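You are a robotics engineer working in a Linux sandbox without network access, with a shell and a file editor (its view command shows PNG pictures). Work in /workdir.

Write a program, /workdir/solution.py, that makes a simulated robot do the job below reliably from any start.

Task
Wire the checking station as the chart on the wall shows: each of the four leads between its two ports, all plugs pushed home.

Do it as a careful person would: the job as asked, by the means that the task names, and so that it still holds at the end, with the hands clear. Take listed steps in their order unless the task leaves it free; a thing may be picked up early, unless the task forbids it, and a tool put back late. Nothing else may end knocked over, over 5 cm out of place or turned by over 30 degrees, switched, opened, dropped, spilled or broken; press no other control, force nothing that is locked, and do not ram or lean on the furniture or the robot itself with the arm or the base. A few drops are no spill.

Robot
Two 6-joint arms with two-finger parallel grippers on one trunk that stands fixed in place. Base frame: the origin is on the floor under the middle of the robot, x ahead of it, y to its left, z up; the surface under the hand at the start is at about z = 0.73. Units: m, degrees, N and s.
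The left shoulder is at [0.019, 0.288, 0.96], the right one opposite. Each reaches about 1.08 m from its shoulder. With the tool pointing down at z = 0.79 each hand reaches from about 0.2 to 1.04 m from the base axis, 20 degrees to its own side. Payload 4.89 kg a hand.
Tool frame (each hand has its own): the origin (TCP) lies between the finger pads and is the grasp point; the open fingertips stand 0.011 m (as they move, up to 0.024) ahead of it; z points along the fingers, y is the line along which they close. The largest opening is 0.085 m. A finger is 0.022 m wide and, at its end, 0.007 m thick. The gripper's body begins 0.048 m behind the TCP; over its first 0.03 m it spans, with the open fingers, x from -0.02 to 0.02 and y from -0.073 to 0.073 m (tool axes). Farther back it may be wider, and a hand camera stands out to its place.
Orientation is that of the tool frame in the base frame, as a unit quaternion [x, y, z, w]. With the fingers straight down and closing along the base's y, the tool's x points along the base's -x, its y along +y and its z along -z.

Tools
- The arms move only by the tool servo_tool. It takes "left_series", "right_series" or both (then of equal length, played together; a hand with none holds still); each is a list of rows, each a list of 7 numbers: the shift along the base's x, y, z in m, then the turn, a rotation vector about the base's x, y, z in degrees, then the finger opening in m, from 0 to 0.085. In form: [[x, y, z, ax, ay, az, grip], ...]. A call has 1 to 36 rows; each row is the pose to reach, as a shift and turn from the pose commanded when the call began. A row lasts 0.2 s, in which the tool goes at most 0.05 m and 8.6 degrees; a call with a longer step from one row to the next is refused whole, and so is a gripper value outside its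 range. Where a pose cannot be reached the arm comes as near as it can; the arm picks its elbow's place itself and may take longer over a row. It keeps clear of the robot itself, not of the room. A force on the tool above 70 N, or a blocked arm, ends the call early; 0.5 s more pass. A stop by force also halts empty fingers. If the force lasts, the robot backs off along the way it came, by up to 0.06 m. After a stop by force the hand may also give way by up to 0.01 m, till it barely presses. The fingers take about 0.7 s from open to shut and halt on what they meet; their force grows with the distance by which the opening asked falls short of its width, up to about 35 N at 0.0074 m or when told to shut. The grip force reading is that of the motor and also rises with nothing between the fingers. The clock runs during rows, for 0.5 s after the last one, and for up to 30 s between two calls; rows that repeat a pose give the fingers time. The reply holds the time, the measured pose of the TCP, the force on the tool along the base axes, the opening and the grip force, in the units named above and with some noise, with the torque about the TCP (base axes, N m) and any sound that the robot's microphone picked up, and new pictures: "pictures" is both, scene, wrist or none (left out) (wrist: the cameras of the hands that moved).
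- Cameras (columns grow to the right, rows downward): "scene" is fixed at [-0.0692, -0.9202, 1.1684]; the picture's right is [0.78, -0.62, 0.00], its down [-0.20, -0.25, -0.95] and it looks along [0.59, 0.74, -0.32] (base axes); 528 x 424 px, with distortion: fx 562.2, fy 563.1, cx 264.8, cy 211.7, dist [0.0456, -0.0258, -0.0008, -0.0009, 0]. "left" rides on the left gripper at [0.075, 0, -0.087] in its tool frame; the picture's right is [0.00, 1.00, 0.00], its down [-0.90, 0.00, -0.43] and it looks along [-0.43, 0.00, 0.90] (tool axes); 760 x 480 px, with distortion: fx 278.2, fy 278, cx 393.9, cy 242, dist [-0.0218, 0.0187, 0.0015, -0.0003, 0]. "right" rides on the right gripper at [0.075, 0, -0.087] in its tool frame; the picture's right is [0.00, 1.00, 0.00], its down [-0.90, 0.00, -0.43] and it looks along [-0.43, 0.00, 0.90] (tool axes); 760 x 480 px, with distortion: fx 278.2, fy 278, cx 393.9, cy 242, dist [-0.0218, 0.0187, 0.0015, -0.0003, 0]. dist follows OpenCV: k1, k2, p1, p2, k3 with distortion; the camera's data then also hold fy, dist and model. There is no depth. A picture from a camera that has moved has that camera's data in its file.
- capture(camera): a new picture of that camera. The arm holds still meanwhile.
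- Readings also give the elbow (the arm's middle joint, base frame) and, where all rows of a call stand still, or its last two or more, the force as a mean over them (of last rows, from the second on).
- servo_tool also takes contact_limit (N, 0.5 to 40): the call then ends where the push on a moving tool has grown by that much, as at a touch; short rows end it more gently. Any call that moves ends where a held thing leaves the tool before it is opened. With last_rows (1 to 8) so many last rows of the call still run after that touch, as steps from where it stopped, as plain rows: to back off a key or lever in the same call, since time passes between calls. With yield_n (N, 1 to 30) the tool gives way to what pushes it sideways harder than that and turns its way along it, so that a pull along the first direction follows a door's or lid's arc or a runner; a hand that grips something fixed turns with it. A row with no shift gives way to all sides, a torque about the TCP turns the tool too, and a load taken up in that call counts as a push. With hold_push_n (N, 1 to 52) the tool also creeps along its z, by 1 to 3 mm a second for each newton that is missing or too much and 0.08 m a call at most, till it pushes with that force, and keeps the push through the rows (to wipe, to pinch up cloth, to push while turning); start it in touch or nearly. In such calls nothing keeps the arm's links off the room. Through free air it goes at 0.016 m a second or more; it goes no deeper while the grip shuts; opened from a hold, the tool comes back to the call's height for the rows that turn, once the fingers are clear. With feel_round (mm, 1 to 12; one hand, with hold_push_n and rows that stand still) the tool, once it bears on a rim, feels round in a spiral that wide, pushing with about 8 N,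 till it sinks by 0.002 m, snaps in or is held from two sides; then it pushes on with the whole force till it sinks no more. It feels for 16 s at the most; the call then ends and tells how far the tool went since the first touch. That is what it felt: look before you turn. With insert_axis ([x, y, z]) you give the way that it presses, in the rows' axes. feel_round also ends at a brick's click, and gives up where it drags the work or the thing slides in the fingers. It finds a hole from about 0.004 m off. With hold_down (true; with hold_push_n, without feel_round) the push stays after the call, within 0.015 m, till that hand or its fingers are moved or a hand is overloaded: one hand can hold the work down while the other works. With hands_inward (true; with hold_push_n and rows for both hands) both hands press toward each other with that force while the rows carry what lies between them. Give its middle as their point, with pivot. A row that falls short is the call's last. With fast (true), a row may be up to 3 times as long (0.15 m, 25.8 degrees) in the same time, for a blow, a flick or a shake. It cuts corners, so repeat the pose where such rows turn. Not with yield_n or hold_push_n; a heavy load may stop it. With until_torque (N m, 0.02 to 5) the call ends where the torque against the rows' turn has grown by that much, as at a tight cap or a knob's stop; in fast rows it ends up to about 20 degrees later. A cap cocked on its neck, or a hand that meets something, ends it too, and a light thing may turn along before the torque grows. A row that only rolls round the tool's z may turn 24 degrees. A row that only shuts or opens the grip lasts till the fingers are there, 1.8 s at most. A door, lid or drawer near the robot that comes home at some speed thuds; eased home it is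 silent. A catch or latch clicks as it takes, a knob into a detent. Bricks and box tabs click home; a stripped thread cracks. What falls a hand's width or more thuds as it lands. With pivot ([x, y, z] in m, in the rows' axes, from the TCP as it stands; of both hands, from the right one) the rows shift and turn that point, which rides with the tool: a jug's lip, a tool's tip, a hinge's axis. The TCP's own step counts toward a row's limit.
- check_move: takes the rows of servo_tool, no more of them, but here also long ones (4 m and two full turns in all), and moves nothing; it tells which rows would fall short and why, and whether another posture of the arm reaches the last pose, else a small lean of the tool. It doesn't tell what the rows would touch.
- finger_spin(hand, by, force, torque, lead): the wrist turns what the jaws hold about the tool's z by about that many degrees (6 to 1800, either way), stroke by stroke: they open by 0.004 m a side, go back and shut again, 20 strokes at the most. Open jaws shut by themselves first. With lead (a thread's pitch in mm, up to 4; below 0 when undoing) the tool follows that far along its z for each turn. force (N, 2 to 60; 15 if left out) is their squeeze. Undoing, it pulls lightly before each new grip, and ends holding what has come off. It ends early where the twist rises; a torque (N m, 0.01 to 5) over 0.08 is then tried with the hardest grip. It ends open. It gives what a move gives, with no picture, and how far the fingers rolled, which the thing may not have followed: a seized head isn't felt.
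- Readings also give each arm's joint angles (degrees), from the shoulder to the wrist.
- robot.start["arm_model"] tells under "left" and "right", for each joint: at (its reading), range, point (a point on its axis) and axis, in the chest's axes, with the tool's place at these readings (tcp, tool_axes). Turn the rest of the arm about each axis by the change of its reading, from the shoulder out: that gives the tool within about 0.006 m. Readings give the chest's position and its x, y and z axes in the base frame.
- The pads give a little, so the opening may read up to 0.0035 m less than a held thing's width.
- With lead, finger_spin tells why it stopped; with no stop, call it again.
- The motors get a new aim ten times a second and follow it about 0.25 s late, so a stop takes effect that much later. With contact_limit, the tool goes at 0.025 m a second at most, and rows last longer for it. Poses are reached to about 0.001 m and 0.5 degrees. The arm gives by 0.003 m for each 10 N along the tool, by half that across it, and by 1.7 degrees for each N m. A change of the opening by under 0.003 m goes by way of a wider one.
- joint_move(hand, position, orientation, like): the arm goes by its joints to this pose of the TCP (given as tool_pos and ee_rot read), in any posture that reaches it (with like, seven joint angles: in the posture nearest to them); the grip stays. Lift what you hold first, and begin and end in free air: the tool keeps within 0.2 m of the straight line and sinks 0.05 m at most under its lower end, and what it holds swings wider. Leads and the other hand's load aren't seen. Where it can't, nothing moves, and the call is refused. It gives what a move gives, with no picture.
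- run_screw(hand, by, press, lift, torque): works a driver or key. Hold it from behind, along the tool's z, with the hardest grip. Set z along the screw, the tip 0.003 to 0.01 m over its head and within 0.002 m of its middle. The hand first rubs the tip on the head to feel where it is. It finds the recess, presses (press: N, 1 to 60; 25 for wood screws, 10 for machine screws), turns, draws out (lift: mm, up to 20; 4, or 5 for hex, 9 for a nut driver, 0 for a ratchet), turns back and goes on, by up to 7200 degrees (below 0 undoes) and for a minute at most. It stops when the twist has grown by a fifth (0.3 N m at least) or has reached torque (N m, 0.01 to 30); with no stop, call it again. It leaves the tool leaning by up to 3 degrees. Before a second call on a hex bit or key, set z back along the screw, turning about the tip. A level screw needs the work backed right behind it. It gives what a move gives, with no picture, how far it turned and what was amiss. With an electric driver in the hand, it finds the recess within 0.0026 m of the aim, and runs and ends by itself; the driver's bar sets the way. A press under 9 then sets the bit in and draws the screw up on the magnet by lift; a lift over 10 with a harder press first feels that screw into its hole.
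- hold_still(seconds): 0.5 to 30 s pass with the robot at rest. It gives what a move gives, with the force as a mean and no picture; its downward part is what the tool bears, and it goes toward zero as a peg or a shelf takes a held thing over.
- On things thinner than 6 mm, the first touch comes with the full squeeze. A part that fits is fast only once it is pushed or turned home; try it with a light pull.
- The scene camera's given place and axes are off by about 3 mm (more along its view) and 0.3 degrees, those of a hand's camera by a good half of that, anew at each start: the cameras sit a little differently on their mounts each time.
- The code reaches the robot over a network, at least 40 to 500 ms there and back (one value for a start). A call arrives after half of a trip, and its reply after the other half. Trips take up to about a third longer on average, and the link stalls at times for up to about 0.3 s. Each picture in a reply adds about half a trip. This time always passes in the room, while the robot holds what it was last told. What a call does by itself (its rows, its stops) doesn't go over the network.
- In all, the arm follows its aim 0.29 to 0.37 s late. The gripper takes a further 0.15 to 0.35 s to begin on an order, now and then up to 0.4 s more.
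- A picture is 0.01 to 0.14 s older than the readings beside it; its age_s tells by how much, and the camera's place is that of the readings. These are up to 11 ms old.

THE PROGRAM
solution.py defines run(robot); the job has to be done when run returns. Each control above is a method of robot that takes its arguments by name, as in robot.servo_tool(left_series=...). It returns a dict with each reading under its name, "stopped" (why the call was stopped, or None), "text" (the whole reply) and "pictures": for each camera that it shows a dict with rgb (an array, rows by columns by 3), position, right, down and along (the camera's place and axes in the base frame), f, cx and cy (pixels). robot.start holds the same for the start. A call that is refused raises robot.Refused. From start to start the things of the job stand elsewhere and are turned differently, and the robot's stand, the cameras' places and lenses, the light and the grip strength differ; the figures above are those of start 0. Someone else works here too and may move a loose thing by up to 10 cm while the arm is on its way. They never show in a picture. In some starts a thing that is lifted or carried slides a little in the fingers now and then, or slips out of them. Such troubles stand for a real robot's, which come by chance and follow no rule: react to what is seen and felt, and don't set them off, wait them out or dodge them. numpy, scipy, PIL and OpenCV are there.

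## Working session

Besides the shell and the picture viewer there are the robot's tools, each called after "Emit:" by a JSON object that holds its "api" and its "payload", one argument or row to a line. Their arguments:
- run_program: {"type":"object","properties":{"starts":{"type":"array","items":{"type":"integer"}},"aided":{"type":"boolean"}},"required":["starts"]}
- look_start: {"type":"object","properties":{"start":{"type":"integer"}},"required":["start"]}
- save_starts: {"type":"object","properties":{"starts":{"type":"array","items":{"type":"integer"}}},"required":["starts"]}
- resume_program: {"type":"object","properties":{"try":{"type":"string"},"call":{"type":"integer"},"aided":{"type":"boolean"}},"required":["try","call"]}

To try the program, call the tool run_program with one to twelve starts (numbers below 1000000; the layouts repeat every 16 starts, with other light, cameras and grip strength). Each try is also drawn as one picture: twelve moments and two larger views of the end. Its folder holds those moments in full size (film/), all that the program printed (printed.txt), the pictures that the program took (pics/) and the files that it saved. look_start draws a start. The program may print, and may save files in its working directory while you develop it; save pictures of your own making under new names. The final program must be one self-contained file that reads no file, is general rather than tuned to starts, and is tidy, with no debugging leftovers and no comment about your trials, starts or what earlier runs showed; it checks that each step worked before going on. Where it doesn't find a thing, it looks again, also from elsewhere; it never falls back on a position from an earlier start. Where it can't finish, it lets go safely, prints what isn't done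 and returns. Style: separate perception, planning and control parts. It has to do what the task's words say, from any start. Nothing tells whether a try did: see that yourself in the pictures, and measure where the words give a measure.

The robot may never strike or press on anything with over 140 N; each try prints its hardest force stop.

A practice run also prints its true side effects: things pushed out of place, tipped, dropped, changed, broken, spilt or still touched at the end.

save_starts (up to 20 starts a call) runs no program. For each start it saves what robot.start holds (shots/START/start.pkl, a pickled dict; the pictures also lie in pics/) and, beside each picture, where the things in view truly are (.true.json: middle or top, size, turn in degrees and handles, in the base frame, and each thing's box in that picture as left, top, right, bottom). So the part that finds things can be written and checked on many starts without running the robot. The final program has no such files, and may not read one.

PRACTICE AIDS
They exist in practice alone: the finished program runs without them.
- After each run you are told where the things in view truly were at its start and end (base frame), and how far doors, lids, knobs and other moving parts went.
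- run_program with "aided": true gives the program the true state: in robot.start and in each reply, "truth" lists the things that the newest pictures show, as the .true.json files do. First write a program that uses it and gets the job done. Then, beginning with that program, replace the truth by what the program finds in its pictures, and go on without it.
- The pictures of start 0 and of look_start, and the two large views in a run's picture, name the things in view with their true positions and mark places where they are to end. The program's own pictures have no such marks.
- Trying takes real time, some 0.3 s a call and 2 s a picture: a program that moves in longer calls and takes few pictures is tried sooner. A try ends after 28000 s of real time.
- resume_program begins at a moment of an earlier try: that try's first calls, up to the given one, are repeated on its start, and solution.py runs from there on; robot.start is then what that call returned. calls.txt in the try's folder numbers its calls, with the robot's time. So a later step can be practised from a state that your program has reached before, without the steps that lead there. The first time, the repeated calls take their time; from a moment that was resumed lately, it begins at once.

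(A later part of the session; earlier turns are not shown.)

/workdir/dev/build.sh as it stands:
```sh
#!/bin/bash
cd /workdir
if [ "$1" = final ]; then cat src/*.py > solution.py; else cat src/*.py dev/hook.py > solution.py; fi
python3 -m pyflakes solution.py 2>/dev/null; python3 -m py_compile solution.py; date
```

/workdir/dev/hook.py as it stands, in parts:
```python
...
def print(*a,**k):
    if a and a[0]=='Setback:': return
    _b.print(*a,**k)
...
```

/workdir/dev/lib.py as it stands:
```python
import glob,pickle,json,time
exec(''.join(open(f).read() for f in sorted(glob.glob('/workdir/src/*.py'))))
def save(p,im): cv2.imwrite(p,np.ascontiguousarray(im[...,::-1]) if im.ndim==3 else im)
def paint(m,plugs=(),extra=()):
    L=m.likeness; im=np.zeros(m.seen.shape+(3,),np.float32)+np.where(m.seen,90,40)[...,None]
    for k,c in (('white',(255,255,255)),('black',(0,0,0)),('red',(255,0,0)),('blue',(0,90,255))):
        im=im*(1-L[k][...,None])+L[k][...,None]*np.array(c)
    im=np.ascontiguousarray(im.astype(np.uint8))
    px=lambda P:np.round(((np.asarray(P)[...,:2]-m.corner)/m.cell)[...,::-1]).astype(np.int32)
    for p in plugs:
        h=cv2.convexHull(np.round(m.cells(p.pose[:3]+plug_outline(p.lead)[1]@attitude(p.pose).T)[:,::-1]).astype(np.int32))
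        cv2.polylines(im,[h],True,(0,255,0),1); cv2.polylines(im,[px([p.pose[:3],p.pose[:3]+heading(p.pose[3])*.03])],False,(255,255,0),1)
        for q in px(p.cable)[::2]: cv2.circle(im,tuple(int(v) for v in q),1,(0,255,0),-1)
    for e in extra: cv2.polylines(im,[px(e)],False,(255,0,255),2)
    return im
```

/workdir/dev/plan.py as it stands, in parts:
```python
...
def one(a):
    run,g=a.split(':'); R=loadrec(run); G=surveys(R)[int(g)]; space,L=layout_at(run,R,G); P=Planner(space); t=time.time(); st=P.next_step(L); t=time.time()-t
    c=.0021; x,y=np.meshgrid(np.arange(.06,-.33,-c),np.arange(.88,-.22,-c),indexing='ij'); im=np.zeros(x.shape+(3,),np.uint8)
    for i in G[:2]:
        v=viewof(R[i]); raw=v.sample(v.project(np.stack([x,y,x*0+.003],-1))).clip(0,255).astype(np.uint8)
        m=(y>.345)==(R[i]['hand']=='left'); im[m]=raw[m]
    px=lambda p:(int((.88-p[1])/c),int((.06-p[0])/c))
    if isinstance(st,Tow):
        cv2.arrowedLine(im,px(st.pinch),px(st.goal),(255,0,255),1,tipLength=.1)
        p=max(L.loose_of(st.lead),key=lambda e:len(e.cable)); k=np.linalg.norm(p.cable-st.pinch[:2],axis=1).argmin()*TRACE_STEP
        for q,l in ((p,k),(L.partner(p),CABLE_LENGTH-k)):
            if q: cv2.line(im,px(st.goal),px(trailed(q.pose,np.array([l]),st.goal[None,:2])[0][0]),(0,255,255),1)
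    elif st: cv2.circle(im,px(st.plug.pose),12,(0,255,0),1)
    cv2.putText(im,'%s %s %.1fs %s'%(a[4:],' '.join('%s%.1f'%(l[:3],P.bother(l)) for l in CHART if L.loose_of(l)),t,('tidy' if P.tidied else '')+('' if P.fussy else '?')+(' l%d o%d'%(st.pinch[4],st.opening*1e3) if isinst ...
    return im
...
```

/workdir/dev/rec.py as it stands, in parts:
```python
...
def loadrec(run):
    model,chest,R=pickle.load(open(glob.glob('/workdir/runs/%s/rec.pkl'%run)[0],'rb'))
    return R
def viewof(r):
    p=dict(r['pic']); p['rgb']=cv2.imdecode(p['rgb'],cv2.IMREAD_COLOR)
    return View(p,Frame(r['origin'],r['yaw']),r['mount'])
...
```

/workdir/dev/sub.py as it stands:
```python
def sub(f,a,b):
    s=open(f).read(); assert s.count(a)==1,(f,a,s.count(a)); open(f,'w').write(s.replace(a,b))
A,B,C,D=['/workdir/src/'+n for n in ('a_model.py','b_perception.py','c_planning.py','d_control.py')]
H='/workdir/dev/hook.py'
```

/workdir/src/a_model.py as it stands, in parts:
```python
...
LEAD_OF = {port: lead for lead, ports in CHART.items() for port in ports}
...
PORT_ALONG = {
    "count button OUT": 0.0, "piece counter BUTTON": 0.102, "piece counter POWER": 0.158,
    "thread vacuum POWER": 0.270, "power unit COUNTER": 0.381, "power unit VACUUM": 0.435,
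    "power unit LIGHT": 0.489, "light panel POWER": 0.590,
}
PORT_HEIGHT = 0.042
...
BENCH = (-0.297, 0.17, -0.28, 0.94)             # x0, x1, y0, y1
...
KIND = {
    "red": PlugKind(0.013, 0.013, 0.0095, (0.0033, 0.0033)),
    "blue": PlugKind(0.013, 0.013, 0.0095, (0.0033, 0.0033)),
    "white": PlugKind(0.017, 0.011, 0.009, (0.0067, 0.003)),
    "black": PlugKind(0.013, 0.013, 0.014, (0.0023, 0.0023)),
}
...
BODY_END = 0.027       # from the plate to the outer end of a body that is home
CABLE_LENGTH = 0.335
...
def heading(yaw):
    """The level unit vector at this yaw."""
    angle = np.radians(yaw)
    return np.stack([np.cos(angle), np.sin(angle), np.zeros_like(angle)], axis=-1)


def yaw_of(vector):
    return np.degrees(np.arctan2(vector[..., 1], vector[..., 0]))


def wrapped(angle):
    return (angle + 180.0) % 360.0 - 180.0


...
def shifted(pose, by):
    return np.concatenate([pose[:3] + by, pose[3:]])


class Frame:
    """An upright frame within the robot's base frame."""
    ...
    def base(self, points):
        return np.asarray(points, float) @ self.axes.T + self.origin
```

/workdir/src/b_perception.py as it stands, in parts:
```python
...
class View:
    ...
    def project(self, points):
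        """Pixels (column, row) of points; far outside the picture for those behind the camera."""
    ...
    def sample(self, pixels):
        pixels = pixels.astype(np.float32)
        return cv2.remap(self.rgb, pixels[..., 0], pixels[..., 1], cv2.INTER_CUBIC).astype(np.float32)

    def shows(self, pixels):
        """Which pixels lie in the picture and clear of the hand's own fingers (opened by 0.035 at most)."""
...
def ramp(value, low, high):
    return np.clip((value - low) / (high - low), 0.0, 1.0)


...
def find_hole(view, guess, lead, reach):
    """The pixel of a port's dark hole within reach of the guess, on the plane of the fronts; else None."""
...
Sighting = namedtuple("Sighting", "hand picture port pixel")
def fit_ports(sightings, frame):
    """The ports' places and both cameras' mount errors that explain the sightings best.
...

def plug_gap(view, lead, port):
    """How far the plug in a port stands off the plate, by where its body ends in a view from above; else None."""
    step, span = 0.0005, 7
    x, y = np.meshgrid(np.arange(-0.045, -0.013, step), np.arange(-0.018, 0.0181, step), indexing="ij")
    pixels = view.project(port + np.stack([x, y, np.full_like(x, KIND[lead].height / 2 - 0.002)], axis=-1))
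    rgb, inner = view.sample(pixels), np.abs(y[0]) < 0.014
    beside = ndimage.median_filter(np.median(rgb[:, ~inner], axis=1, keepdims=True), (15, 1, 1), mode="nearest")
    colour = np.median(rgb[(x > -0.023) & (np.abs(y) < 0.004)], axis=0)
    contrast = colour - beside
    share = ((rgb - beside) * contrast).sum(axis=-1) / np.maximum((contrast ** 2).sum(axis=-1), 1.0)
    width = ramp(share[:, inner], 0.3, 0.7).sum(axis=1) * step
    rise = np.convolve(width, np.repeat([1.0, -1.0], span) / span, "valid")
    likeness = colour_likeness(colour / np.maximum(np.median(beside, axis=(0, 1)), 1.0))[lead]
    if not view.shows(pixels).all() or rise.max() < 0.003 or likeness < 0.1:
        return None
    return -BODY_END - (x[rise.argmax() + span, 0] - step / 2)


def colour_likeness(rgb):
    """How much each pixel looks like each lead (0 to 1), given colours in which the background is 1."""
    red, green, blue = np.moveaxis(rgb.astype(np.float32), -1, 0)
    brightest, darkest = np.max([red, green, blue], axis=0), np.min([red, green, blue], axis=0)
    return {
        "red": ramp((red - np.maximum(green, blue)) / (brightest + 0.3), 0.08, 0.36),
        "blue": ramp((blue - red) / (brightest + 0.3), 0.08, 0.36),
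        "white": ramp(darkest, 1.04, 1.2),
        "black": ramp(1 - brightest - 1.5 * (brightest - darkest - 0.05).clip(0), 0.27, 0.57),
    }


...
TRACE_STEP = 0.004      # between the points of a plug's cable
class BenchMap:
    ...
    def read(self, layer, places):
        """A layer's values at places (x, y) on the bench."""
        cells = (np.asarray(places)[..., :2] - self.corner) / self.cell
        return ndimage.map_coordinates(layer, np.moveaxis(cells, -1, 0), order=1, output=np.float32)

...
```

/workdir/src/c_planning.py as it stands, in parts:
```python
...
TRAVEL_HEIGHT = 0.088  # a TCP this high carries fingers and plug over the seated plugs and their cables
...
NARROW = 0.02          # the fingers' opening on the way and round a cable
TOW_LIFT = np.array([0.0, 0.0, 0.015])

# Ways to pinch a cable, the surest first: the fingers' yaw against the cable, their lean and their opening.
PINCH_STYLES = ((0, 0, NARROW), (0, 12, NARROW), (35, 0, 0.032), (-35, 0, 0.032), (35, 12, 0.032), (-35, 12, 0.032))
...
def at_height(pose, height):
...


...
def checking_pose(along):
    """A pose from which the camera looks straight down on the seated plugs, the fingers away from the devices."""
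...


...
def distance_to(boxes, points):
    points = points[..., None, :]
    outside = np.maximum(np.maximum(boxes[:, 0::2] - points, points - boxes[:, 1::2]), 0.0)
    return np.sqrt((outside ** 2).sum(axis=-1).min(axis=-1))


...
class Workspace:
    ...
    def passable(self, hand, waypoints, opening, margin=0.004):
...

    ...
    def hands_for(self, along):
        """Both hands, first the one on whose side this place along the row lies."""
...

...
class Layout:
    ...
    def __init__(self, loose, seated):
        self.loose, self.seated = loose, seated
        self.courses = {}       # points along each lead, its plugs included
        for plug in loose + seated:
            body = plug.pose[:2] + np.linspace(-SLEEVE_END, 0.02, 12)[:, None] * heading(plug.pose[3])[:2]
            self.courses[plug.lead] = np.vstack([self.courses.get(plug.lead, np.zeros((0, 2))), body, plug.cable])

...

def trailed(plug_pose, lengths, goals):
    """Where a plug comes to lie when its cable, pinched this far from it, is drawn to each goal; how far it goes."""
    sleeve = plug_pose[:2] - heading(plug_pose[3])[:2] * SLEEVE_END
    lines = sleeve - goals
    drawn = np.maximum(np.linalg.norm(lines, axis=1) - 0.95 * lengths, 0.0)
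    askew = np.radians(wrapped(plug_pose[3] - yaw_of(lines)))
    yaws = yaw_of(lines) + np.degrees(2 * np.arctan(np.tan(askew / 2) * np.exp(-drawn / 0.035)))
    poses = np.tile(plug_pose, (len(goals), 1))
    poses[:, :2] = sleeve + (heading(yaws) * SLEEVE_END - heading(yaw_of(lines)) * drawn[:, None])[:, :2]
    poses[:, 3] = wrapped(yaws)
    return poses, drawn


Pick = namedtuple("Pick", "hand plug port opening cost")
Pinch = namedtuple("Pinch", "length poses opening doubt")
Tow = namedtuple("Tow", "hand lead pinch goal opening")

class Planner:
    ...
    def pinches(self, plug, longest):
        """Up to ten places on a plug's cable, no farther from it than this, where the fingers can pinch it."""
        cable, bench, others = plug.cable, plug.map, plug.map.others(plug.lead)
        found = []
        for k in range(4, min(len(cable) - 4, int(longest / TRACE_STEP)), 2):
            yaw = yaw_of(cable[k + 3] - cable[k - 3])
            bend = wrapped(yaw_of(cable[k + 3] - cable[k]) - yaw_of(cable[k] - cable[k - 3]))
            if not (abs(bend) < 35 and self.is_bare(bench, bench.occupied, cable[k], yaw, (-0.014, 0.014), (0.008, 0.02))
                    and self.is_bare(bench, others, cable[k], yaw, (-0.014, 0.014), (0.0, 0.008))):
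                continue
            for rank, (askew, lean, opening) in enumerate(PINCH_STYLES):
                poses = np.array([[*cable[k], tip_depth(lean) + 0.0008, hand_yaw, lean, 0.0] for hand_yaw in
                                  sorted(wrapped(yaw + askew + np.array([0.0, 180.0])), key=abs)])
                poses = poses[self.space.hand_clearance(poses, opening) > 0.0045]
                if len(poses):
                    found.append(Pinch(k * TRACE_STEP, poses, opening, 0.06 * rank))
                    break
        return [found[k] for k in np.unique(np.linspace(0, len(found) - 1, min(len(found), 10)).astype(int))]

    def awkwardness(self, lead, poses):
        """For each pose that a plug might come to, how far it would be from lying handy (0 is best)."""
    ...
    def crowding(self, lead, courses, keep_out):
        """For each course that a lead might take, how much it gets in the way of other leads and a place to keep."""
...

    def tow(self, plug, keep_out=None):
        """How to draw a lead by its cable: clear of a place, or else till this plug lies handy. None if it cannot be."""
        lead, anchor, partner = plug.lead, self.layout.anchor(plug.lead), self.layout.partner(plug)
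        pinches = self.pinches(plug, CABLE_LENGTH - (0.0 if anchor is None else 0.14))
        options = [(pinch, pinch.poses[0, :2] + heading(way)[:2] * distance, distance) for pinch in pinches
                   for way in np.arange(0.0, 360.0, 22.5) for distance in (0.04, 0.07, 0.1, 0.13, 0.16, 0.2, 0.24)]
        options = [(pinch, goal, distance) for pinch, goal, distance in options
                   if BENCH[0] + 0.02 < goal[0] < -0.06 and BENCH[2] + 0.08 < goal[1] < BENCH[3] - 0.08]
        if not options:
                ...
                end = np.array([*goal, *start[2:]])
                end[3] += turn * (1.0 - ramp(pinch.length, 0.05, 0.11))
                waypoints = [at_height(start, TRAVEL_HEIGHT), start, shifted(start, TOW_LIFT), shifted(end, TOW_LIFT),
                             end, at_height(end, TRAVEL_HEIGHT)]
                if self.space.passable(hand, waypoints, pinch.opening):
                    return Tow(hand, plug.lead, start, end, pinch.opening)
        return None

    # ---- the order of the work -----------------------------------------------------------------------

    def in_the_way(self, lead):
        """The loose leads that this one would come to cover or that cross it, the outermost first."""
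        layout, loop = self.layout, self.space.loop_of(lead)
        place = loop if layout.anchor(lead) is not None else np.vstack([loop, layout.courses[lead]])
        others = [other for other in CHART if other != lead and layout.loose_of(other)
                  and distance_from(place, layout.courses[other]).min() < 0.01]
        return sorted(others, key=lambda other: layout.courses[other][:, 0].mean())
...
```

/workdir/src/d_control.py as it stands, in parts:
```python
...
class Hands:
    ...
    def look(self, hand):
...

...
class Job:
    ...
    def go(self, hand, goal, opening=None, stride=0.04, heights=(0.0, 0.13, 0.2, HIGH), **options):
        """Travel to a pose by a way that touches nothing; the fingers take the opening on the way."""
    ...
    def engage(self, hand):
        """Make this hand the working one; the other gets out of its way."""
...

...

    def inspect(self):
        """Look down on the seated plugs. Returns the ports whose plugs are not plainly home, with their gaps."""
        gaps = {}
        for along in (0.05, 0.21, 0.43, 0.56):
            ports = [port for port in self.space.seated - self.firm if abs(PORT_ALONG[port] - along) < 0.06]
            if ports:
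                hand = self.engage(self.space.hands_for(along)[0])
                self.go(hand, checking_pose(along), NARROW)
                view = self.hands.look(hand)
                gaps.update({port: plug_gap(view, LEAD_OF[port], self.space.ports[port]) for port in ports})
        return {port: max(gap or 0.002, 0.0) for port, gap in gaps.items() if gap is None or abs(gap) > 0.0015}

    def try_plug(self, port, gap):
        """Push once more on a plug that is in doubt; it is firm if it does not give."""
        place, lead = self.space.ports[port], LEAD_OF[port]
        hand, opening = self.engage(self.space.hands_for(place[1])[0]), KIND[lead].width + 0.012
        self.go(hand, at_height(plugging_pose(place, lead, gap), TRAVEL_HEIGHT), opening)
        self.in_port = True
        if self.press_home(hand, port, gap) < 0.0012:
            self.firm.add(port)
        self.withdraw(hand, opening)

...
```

View /tmp/a.png

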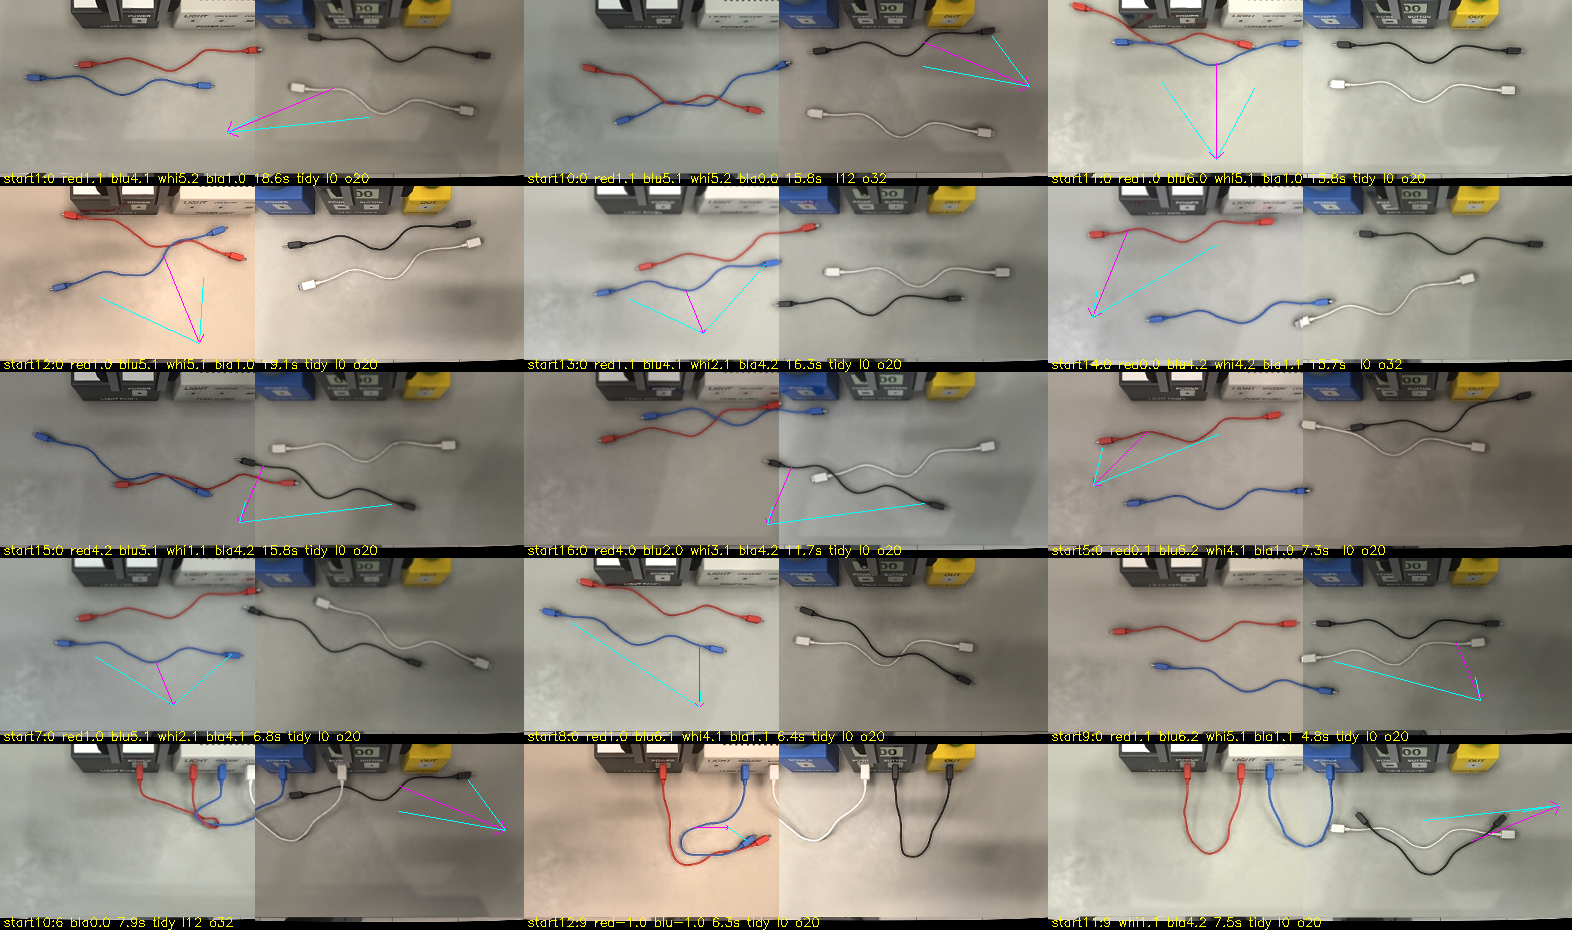

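```bash
cd /workdir && python3 - <<'EOF'
exec(open('dev/sub.py').read())
sub(C,'''    points = points[..., None, :]
    outside = np.maximum(np.maximum(boxes[:, 0::2] - points, points - boxes[:, 1::2]), 0.0)
    return np.sqrt((outside ** 2).sum(axis=-1).min(axis=-1))
''','''    nearest = np.inf
    for box in boxes:
        outside = points - np.clip(points, box[0::2], box[1::2])
        nearest = np.minimum(nearest, np.einsum("...i,...i", outside, outside))
    return np.sqrt(nearest)
''')
s=open(C).read()
a=s.index('    def tow(self'); b=s.index('    # ---- the order of the work')
s=s[:a]+'''    def tow_options(self, plug):
        """All tows of a plug's cable that end on the bench and do not draw it taut against a seated plug."""
        anchor, partner = self.layout.anchor(plug.lead), self.layout.partner(plug)
        ways = heading(np.arange(0.0, 360.0, 22.5))[:, :2]
        shifts = np.vstack([ways * distance for distance in (0.04, 0.07, 0.1, 0.13, 0.16, 0.2, 0.24)])
        options = []
        for pinch in self.pinches(plug, CABLE_LENGTH - (0.0 if anchor is None else 0.14)):
            goals, rest = pinch.poses[0, :2] + shifts, CABLE_LENGTH - pinch.length
            poses, drawn = trailed(plug.pose, pinch.length, goals)
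            far_poses = trailed(partner.pose, rest, goals)[0] if partner else [None] * len(goals)
            far_ends = far_poses[:, :2] if partner else [plug.cable[-1] if anchor is None else anchor] * len(goals)
            turns = wrapped(yaw_of(poses[:, :2] - goals) - pinch.toward_plug) * (1 - ramp(pinch.length, 0.05, 0.11))
            efforts = pinch.doubt + 2.0 * np.linalg.norm(shifts, axis=1) + 0.004 * np.abs(turns)
            allowed = ((goals > [BENCH[0] + 0.02, BENCH[2] + 0.08]) & (goals < [-0.06, BENCH[3] - 0.08])).all(axis=1)
            if anchor is not None:      # a cable that is left too slack springs back
                slack = rest - np.linalg.norm(goals - anchor, axis=1)
                efforts += 4.0 * np.maximum(slack - 0.065, 0.0)
                allowed &= slack > 0.04
            for old in self.towed:
                efforts += 0.5 * (np.linalg.norm(goals - old[:2], axis=1) < 0.03)
            for k in np.flatnonzero(allowed):
                course = np.vstack([np.linspace(goals[k], end, 24) for end in (poses[k, :2], far_ends[k])])
                options.append(TowOption(pinch, goals[k], turns[k], efforts[k], drawn[k], poses[k], far_poses[k], course))
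        return options

    def tow(self, plug, keep_out=None):
        """How to draw a lead by its cable: clear of a place, or else till this plug lies handy. None if it cannot be."""
        lead, options = plug.lead, self.tow_options(plug)
        if not options:
            return None
        place = NOWHERE if keep_out is None else keep_out
        costs = self.crowding(lead, np.array([option.course for option in options]), place)
        if keep_out is None:
            useful = np.array([option.drawn > 0.025 for option in options])
            costs += [option.pinch.length for option in options]
        else:
            useful = costs < self.crowding(lead, self.layout.courses[lead], place) - 0.5
        options = [option for option, use in zip(options, useful) if use]
        if not options:
            return None
        costs = costs[useful] + [option.effort for option in options]
        costs += self.awkwardness(lead, np.array([option.pose for option in options]))
        if self.layout.partner(plug):
            costs += 0.7 * self.awkwardness(lead, np.array([option.far_pose for option in options]))
        return next(filter(None, (self.feasible_tow(lead, options[k]) for k in np.argsort(costs)[:60])), None)

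    def feasible_tow(self, lead, option):
        """The hand and the poses that carry out an option; else None."""
        for hand in self.space.hands_for(option.goal[1]):
            for start in option.pinch.poses:
                end = np.array([*option.goal, start[2], start[3] + option.turn, *start[4:]])
                waypoints = [at_height(start, TRAVEL_HEIGHT), start, shifted(start, TOW_LIFT), shifted(end, TOW_LIFT),
                             end, at_height(end, TRAVEL_HEIGHT)]
                if self.space.passable(hand, waypoints, option.pinch.opening):
                    return Tow(hand, lead, start, end, option.pinch.opening)
        return None

'''+s[b:]
s=s.replace('''Pinch = namedtuple("Pinch", "length poses opening doubt")
''','''Pinch = namedtuple("Pinch", "length toward_plug poses opening doubt")
TowOption = namedtuple("TowOption", "pinch goal turn effort drawn pose far_pose course")
''').replace('Pinch(k * TRACE_STEP, poses,','Pinch(k * TRACE_STEP, yaw, poses,').replace('yaw = yaw_of(cable[k + 3] - cable[k - 3])','yaw = yaw_of(cable[k - 3] - cable[k + 3])')
s=s.replace('np.zeros((0, 2))','NOWHERE').replace('''TOW_LIFT = np.array([0.0, 0.0, 0.015])
''','''TOW_LIFT = np.array([0.0, 0.0, 0.015])
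NOWHERE = np.zeros((0, 2))
''').replace('def trailed(plug_pose, lengths, goals)','def trailed(plug_pose, length, goals)').replace('0.95 * lengths','0.95 * length')
open(C,'w').write(s)

# inspection
s=open(B).read()
a=s.index('def plug_gap('); b=s.index('def colour_likeness(')
s=s[:a]+'''def plug_misfit(view, lead, port):
    """How far the outer end of a plug's body stands out from and beside its place at home, seen from above.

    None if no such plug is seen in the port.
    """
    step, span = 0.0005, 7
    x, y = np.meshgrid(np.arange(-0.045, -0.013, step), np.arange(-0.02, 0.0201, step), indexing="ij")
    pixels = view.project(port + np.stack([x, y, np.full_like(x, KIND[lead].height / 2 - 0.002)], axis=-1))
    rgb, inner = view.sample(pixels), np.abs(y[0]) < 0.015
    beside = ndimage.median_filter(np.median(rgb[:, ~inner], axis=1, keepdims=True), (15, 1, 1), mode="nearest")
    colour = np.median(rgb[(x > -0.023) & (np.abs(y) < 0.004)], axis=0)
    contrast = colour - beside
    share = ((rgb - beside) * contrast).sum(axis=-1) / np.maximum((contrast ** 2).sum(axis=-1), 1.0)
    body = ramp(share, 0.3, 0.7) * inner
    rise = np.convolve(body.sum(axis=1) * step, np.repeat([1.0, -1.0], span) / span, "valid")
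    likeness = colour_likeness(colour / np.maximum(np.median(beside, axis=(0, 1)), 1.0))[lead]
    if not view.shows(pixels).all() or rise.max() < 0.003 or likeness < 0.1:
        return None
    end = rise.argmax() + span
    aside = np.average(y[end:end + span], weights=body[end:end + span])
    return np.array([-BODY_END - (x[end, 0] - step / 2), aside])


'''+s[b:]
open(B,'w').write(s)
s=open(D).read()
a=s.index('    def inspect('); b=s.index('    def try_plug(')
s=s[:a]+'''    def inspect(self):
        """Look down on each seated plug. Returns the ports whose plugs are not plainly home, with their gaps."""
        doubtful = {}
        for port, place in self.space.ports.items():
            if port in self.space.seated - self.firm:
                hand = self.engage(self.space.hands_for(place[1])[0])
                self.go(hand, checking_pose(place[1]), NARROW)
                misfit = plug_misfit(self.hands.look(hand), LEAD_OF[port], place)
                if misfit is None or np.abs(misfit).max() > 0.0015:
                    doubtful[port] = 0.002 if misfit is None else max(misfit[0], 0.0)
        return doubtful

'''+s[b:]
open(D,'w').write(s)
EOF
sed -i 's/np.array(\[l\])/l/; s/Pool(4)/Pool(2)/' dev/plan.py
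cat > dev/gaps.py <<'EOF'
exec(open('/workdir/dev/rec.py').read())
import sys
for run in sys.argv[1:]:
  R=loadrec(run); s=''
  for r in R:
    if r['who']=='inspect':
        v=viewof(r)
        for p,pl in r['ports'].items():
            if -.065<pl[1]-v.position[1]<.02 and (run<'012' or abs(pl[1]-v.position[1])<.02):
                g=plug_misfit(v,LEAD_OF[p],pl)
                s+=' %s:%s'%(LEAD_OF[p][:3],'-' if g is None else '%.1f/%.1f'%tuple(g*1e3))
  print(run[4:],s)
EOF
export OMP_NUM_THREADS=1; python3 dev/gaps.py $(cd runs; ls -d 011_*) | cut -c1-200
cat > /tmp/t2.py <<'EOF'
exec(open('/workdir/dev/rec.py').read())
for d in sorted(glob.glob('/workdir/runs/011_*')):
    R=loadrec(d.split('/')[-1]); S=[]
    for r in R:
        if r['who']=='sight_ports':
            v=viewof(r); F=Frame(r['origin'],r['yaw'])
            for p,y in PORT_ALONG.items():
                px=find_hole(v,np.array([0,y,PORT_HEIGHT]),LEAD_OF[p],.012)
                if px is not None: S.append(Sighting(r['hand'],v.picture,p,px))
    st,ports,m,miss=fit_ports(S,F)
    print(d[-8:],len(S),np.round(st.base(ports['count button OUT']),4),np.round(st.base(ports['light panel POWER']),4),'%.2f %.2f'%(np.median(miss),miss.max()),np.round(np.array([p[1] for p in ports.values()])*1e3-np.array(list(PORT_ALONG.values()))*1e3,1)[[0,7]])
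EOF
python3 /tmp/t2.py
```

```text
start1  bla:0.7/1.7 whi:0.2/0.4 whi:-0.8/-0.2 blu:-0.3/0.2 bla:0.7/1.5 whi:0.2/0.6 whi:-0.8/-0.2 blu:-0.3/0.2
start10  whi:1.2/-0.0 whi:-0.3/-0.4 blu:-0.3/1.1 whi:1.2/0.2 whi:-0.3/-0.4 blu:-0.3/0.9 whi:0.7/0.6 whi:-0.3/-0.8 blu:-0.3/0.8
start11  bla:0.2/1.8 whi:0.2/0.1 whi:0.2/-0.6 blu:1.2/-3.9 bla:0.2/1.3 whi:-0.3/0.2 whi:0.2/-0.8 blu:1.7/-3.3 bla:0.7/1.7 whi:-0.3/0.4 whi:0.2/-0.8 blu:0.7/-2.0
start12  bla:0.2/1.8 whi:-0.8/0.2 whi:-1.3/-1.4 blu:-0.8/0.7 bla:0.2/1.9 whi:-0.8/0.2 whi:-0.8/-1.2 blu:-0.8/0.8 bla:0.2/1.5 whi:-0.3/0.1 whi:-0.8/-1.2 blu:-0.8/0.6
start13  bla:0.2/2.1 whi:-0.3/1.1 whi:-0.8/-1.1 blu:-0.8/0.4 bla:0.2/2.1 whi:-0.3/1.0 whi:-0.8/-1.3 blu:-0.3/0.4
start14  bla:0.7/0.5 whi:0.2/-0.0 whi:0.2/-0.4 blu:0.2/-0.1 bla:0.2/0.1 whi:0.2/0.0 whi:0.2/-0.3 blu:0.2/0.1
start15  bla:1.2/1.6 whi:0.7/1.4 whi:0.7/-1.7 blu:2.2/-1.5 bla:1.2/1.6 whi:0.7/1.5 whi:0.7/-1.2 blu:0.7/-0.4
start16  bla:0.7/1.5 whi:1.2/1.0 whi:0.2/-0.0 blu:0.7/0.9 bla:0.7/1.3 whi:1.2/1.2 whi:0.7/-0.3 blu:0.7/0.9
start5  bla:0.7/1.4 whi:-0.3/0.1 whi:0.7/-0.4 blu:0.7/0.2 bla:0.2/1.6 whi:-0.3/0.2 whi:0.7/-0.2 blu:0.7/0.1
start7  bla:0.7/2.0 whi:0.7/0.2 whi:-0.3/-1.2 blu:0.2/0.6 bla:1.2/2.1 whi:0.7/0.5 whi:-0.3/-1.0 blu:0.2/0.7
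start8  bla:1.2/1.9 whi:-0.3/0.8 whi:0.7/-4.7 blu:-0.3/-0.1 bla:1.2/1.8 whi:0.2/0.6 whi:0.7/-5.1 blu:0.2/-0.4
start9  bla:0.2/1.1 whi:0.2/1.5 whi:-0.3/-1.2 blu:-0.3/0.9 bla:0.2/1.0 whi:0.2/1.4 whi:-0.3/-1.6 blu:0.2/0.6
1_start1 47 [ 0.506  -0.4299  0.7717] [0.5036 0.1601 0.7717] 0.16 0.45 [-0.  0.]
_start10 27 [ 0.5042 -0.3794  0.7716] [0.5051 0.2104 0.7716] 0.24 0.63 [ 0.1 -0. ]
_start11 27 [ 0.5557 -0.3797  0.7717] [0.5539 0.2102 0.7717] 0.17 0.38 [ 0. -0.]
_start12 26 [ 0.6556 -0.4303  0.7717] [0.6545 0.1597 0.7717] 0.20 0.39 [0. 0.]
_start13 26 [ 0.6048 -0.2805  0.7721] [0.6042 0.3097 0.7721] 0.25 0.64 [-0.1  0.1]
_start14 27 [ 0.6041 -0.33    0.7709] [0.6043 0.2601 0.7709] 0.23 0.63 [-0.  0.]
_start15 26 [ 0.6557 -0.2801  0.7714] [0.6541 0.3098 0.7714] 0.32 0.65 [ 0.1 -0. ]
_start16 27 [ 0.5544 -0.4295  0.7719] [0.5553 0.1604 0.7719] 0.15 0.41 [ 0. -0.]
1_start5 27 [ 0.5556 -0.3303  0.7714] [0.5536 0.2597 0.7714] 0.15 0.36 [ 0. -0.]
1_start7 27 [ 0.6548 -0.3798  0.7719] [0.6549 0.2101 0.7719] 0.26 0.63 [ 0. -0.]
1_start8 26 [ 0.6058 -0.3305  0.7717] [0.6032 0.2595 0.7717] 0.24 0.51 [-0.  0.]
1_start9 27 [ 0.704  -0.2794  0.7721] [0.7059 0.3105 0.7721] 0.32 0.92 [ 0.1 -0. ]
```

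```bash
cd /workdir && export OMP_NUM_THREADS=1 && python3 dev/plan.py 3 011_start10:0 011_start9:0 011_start5:0 011_start12:9 && dev/build.sh
```

```text
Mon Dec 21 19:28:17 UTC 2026
```

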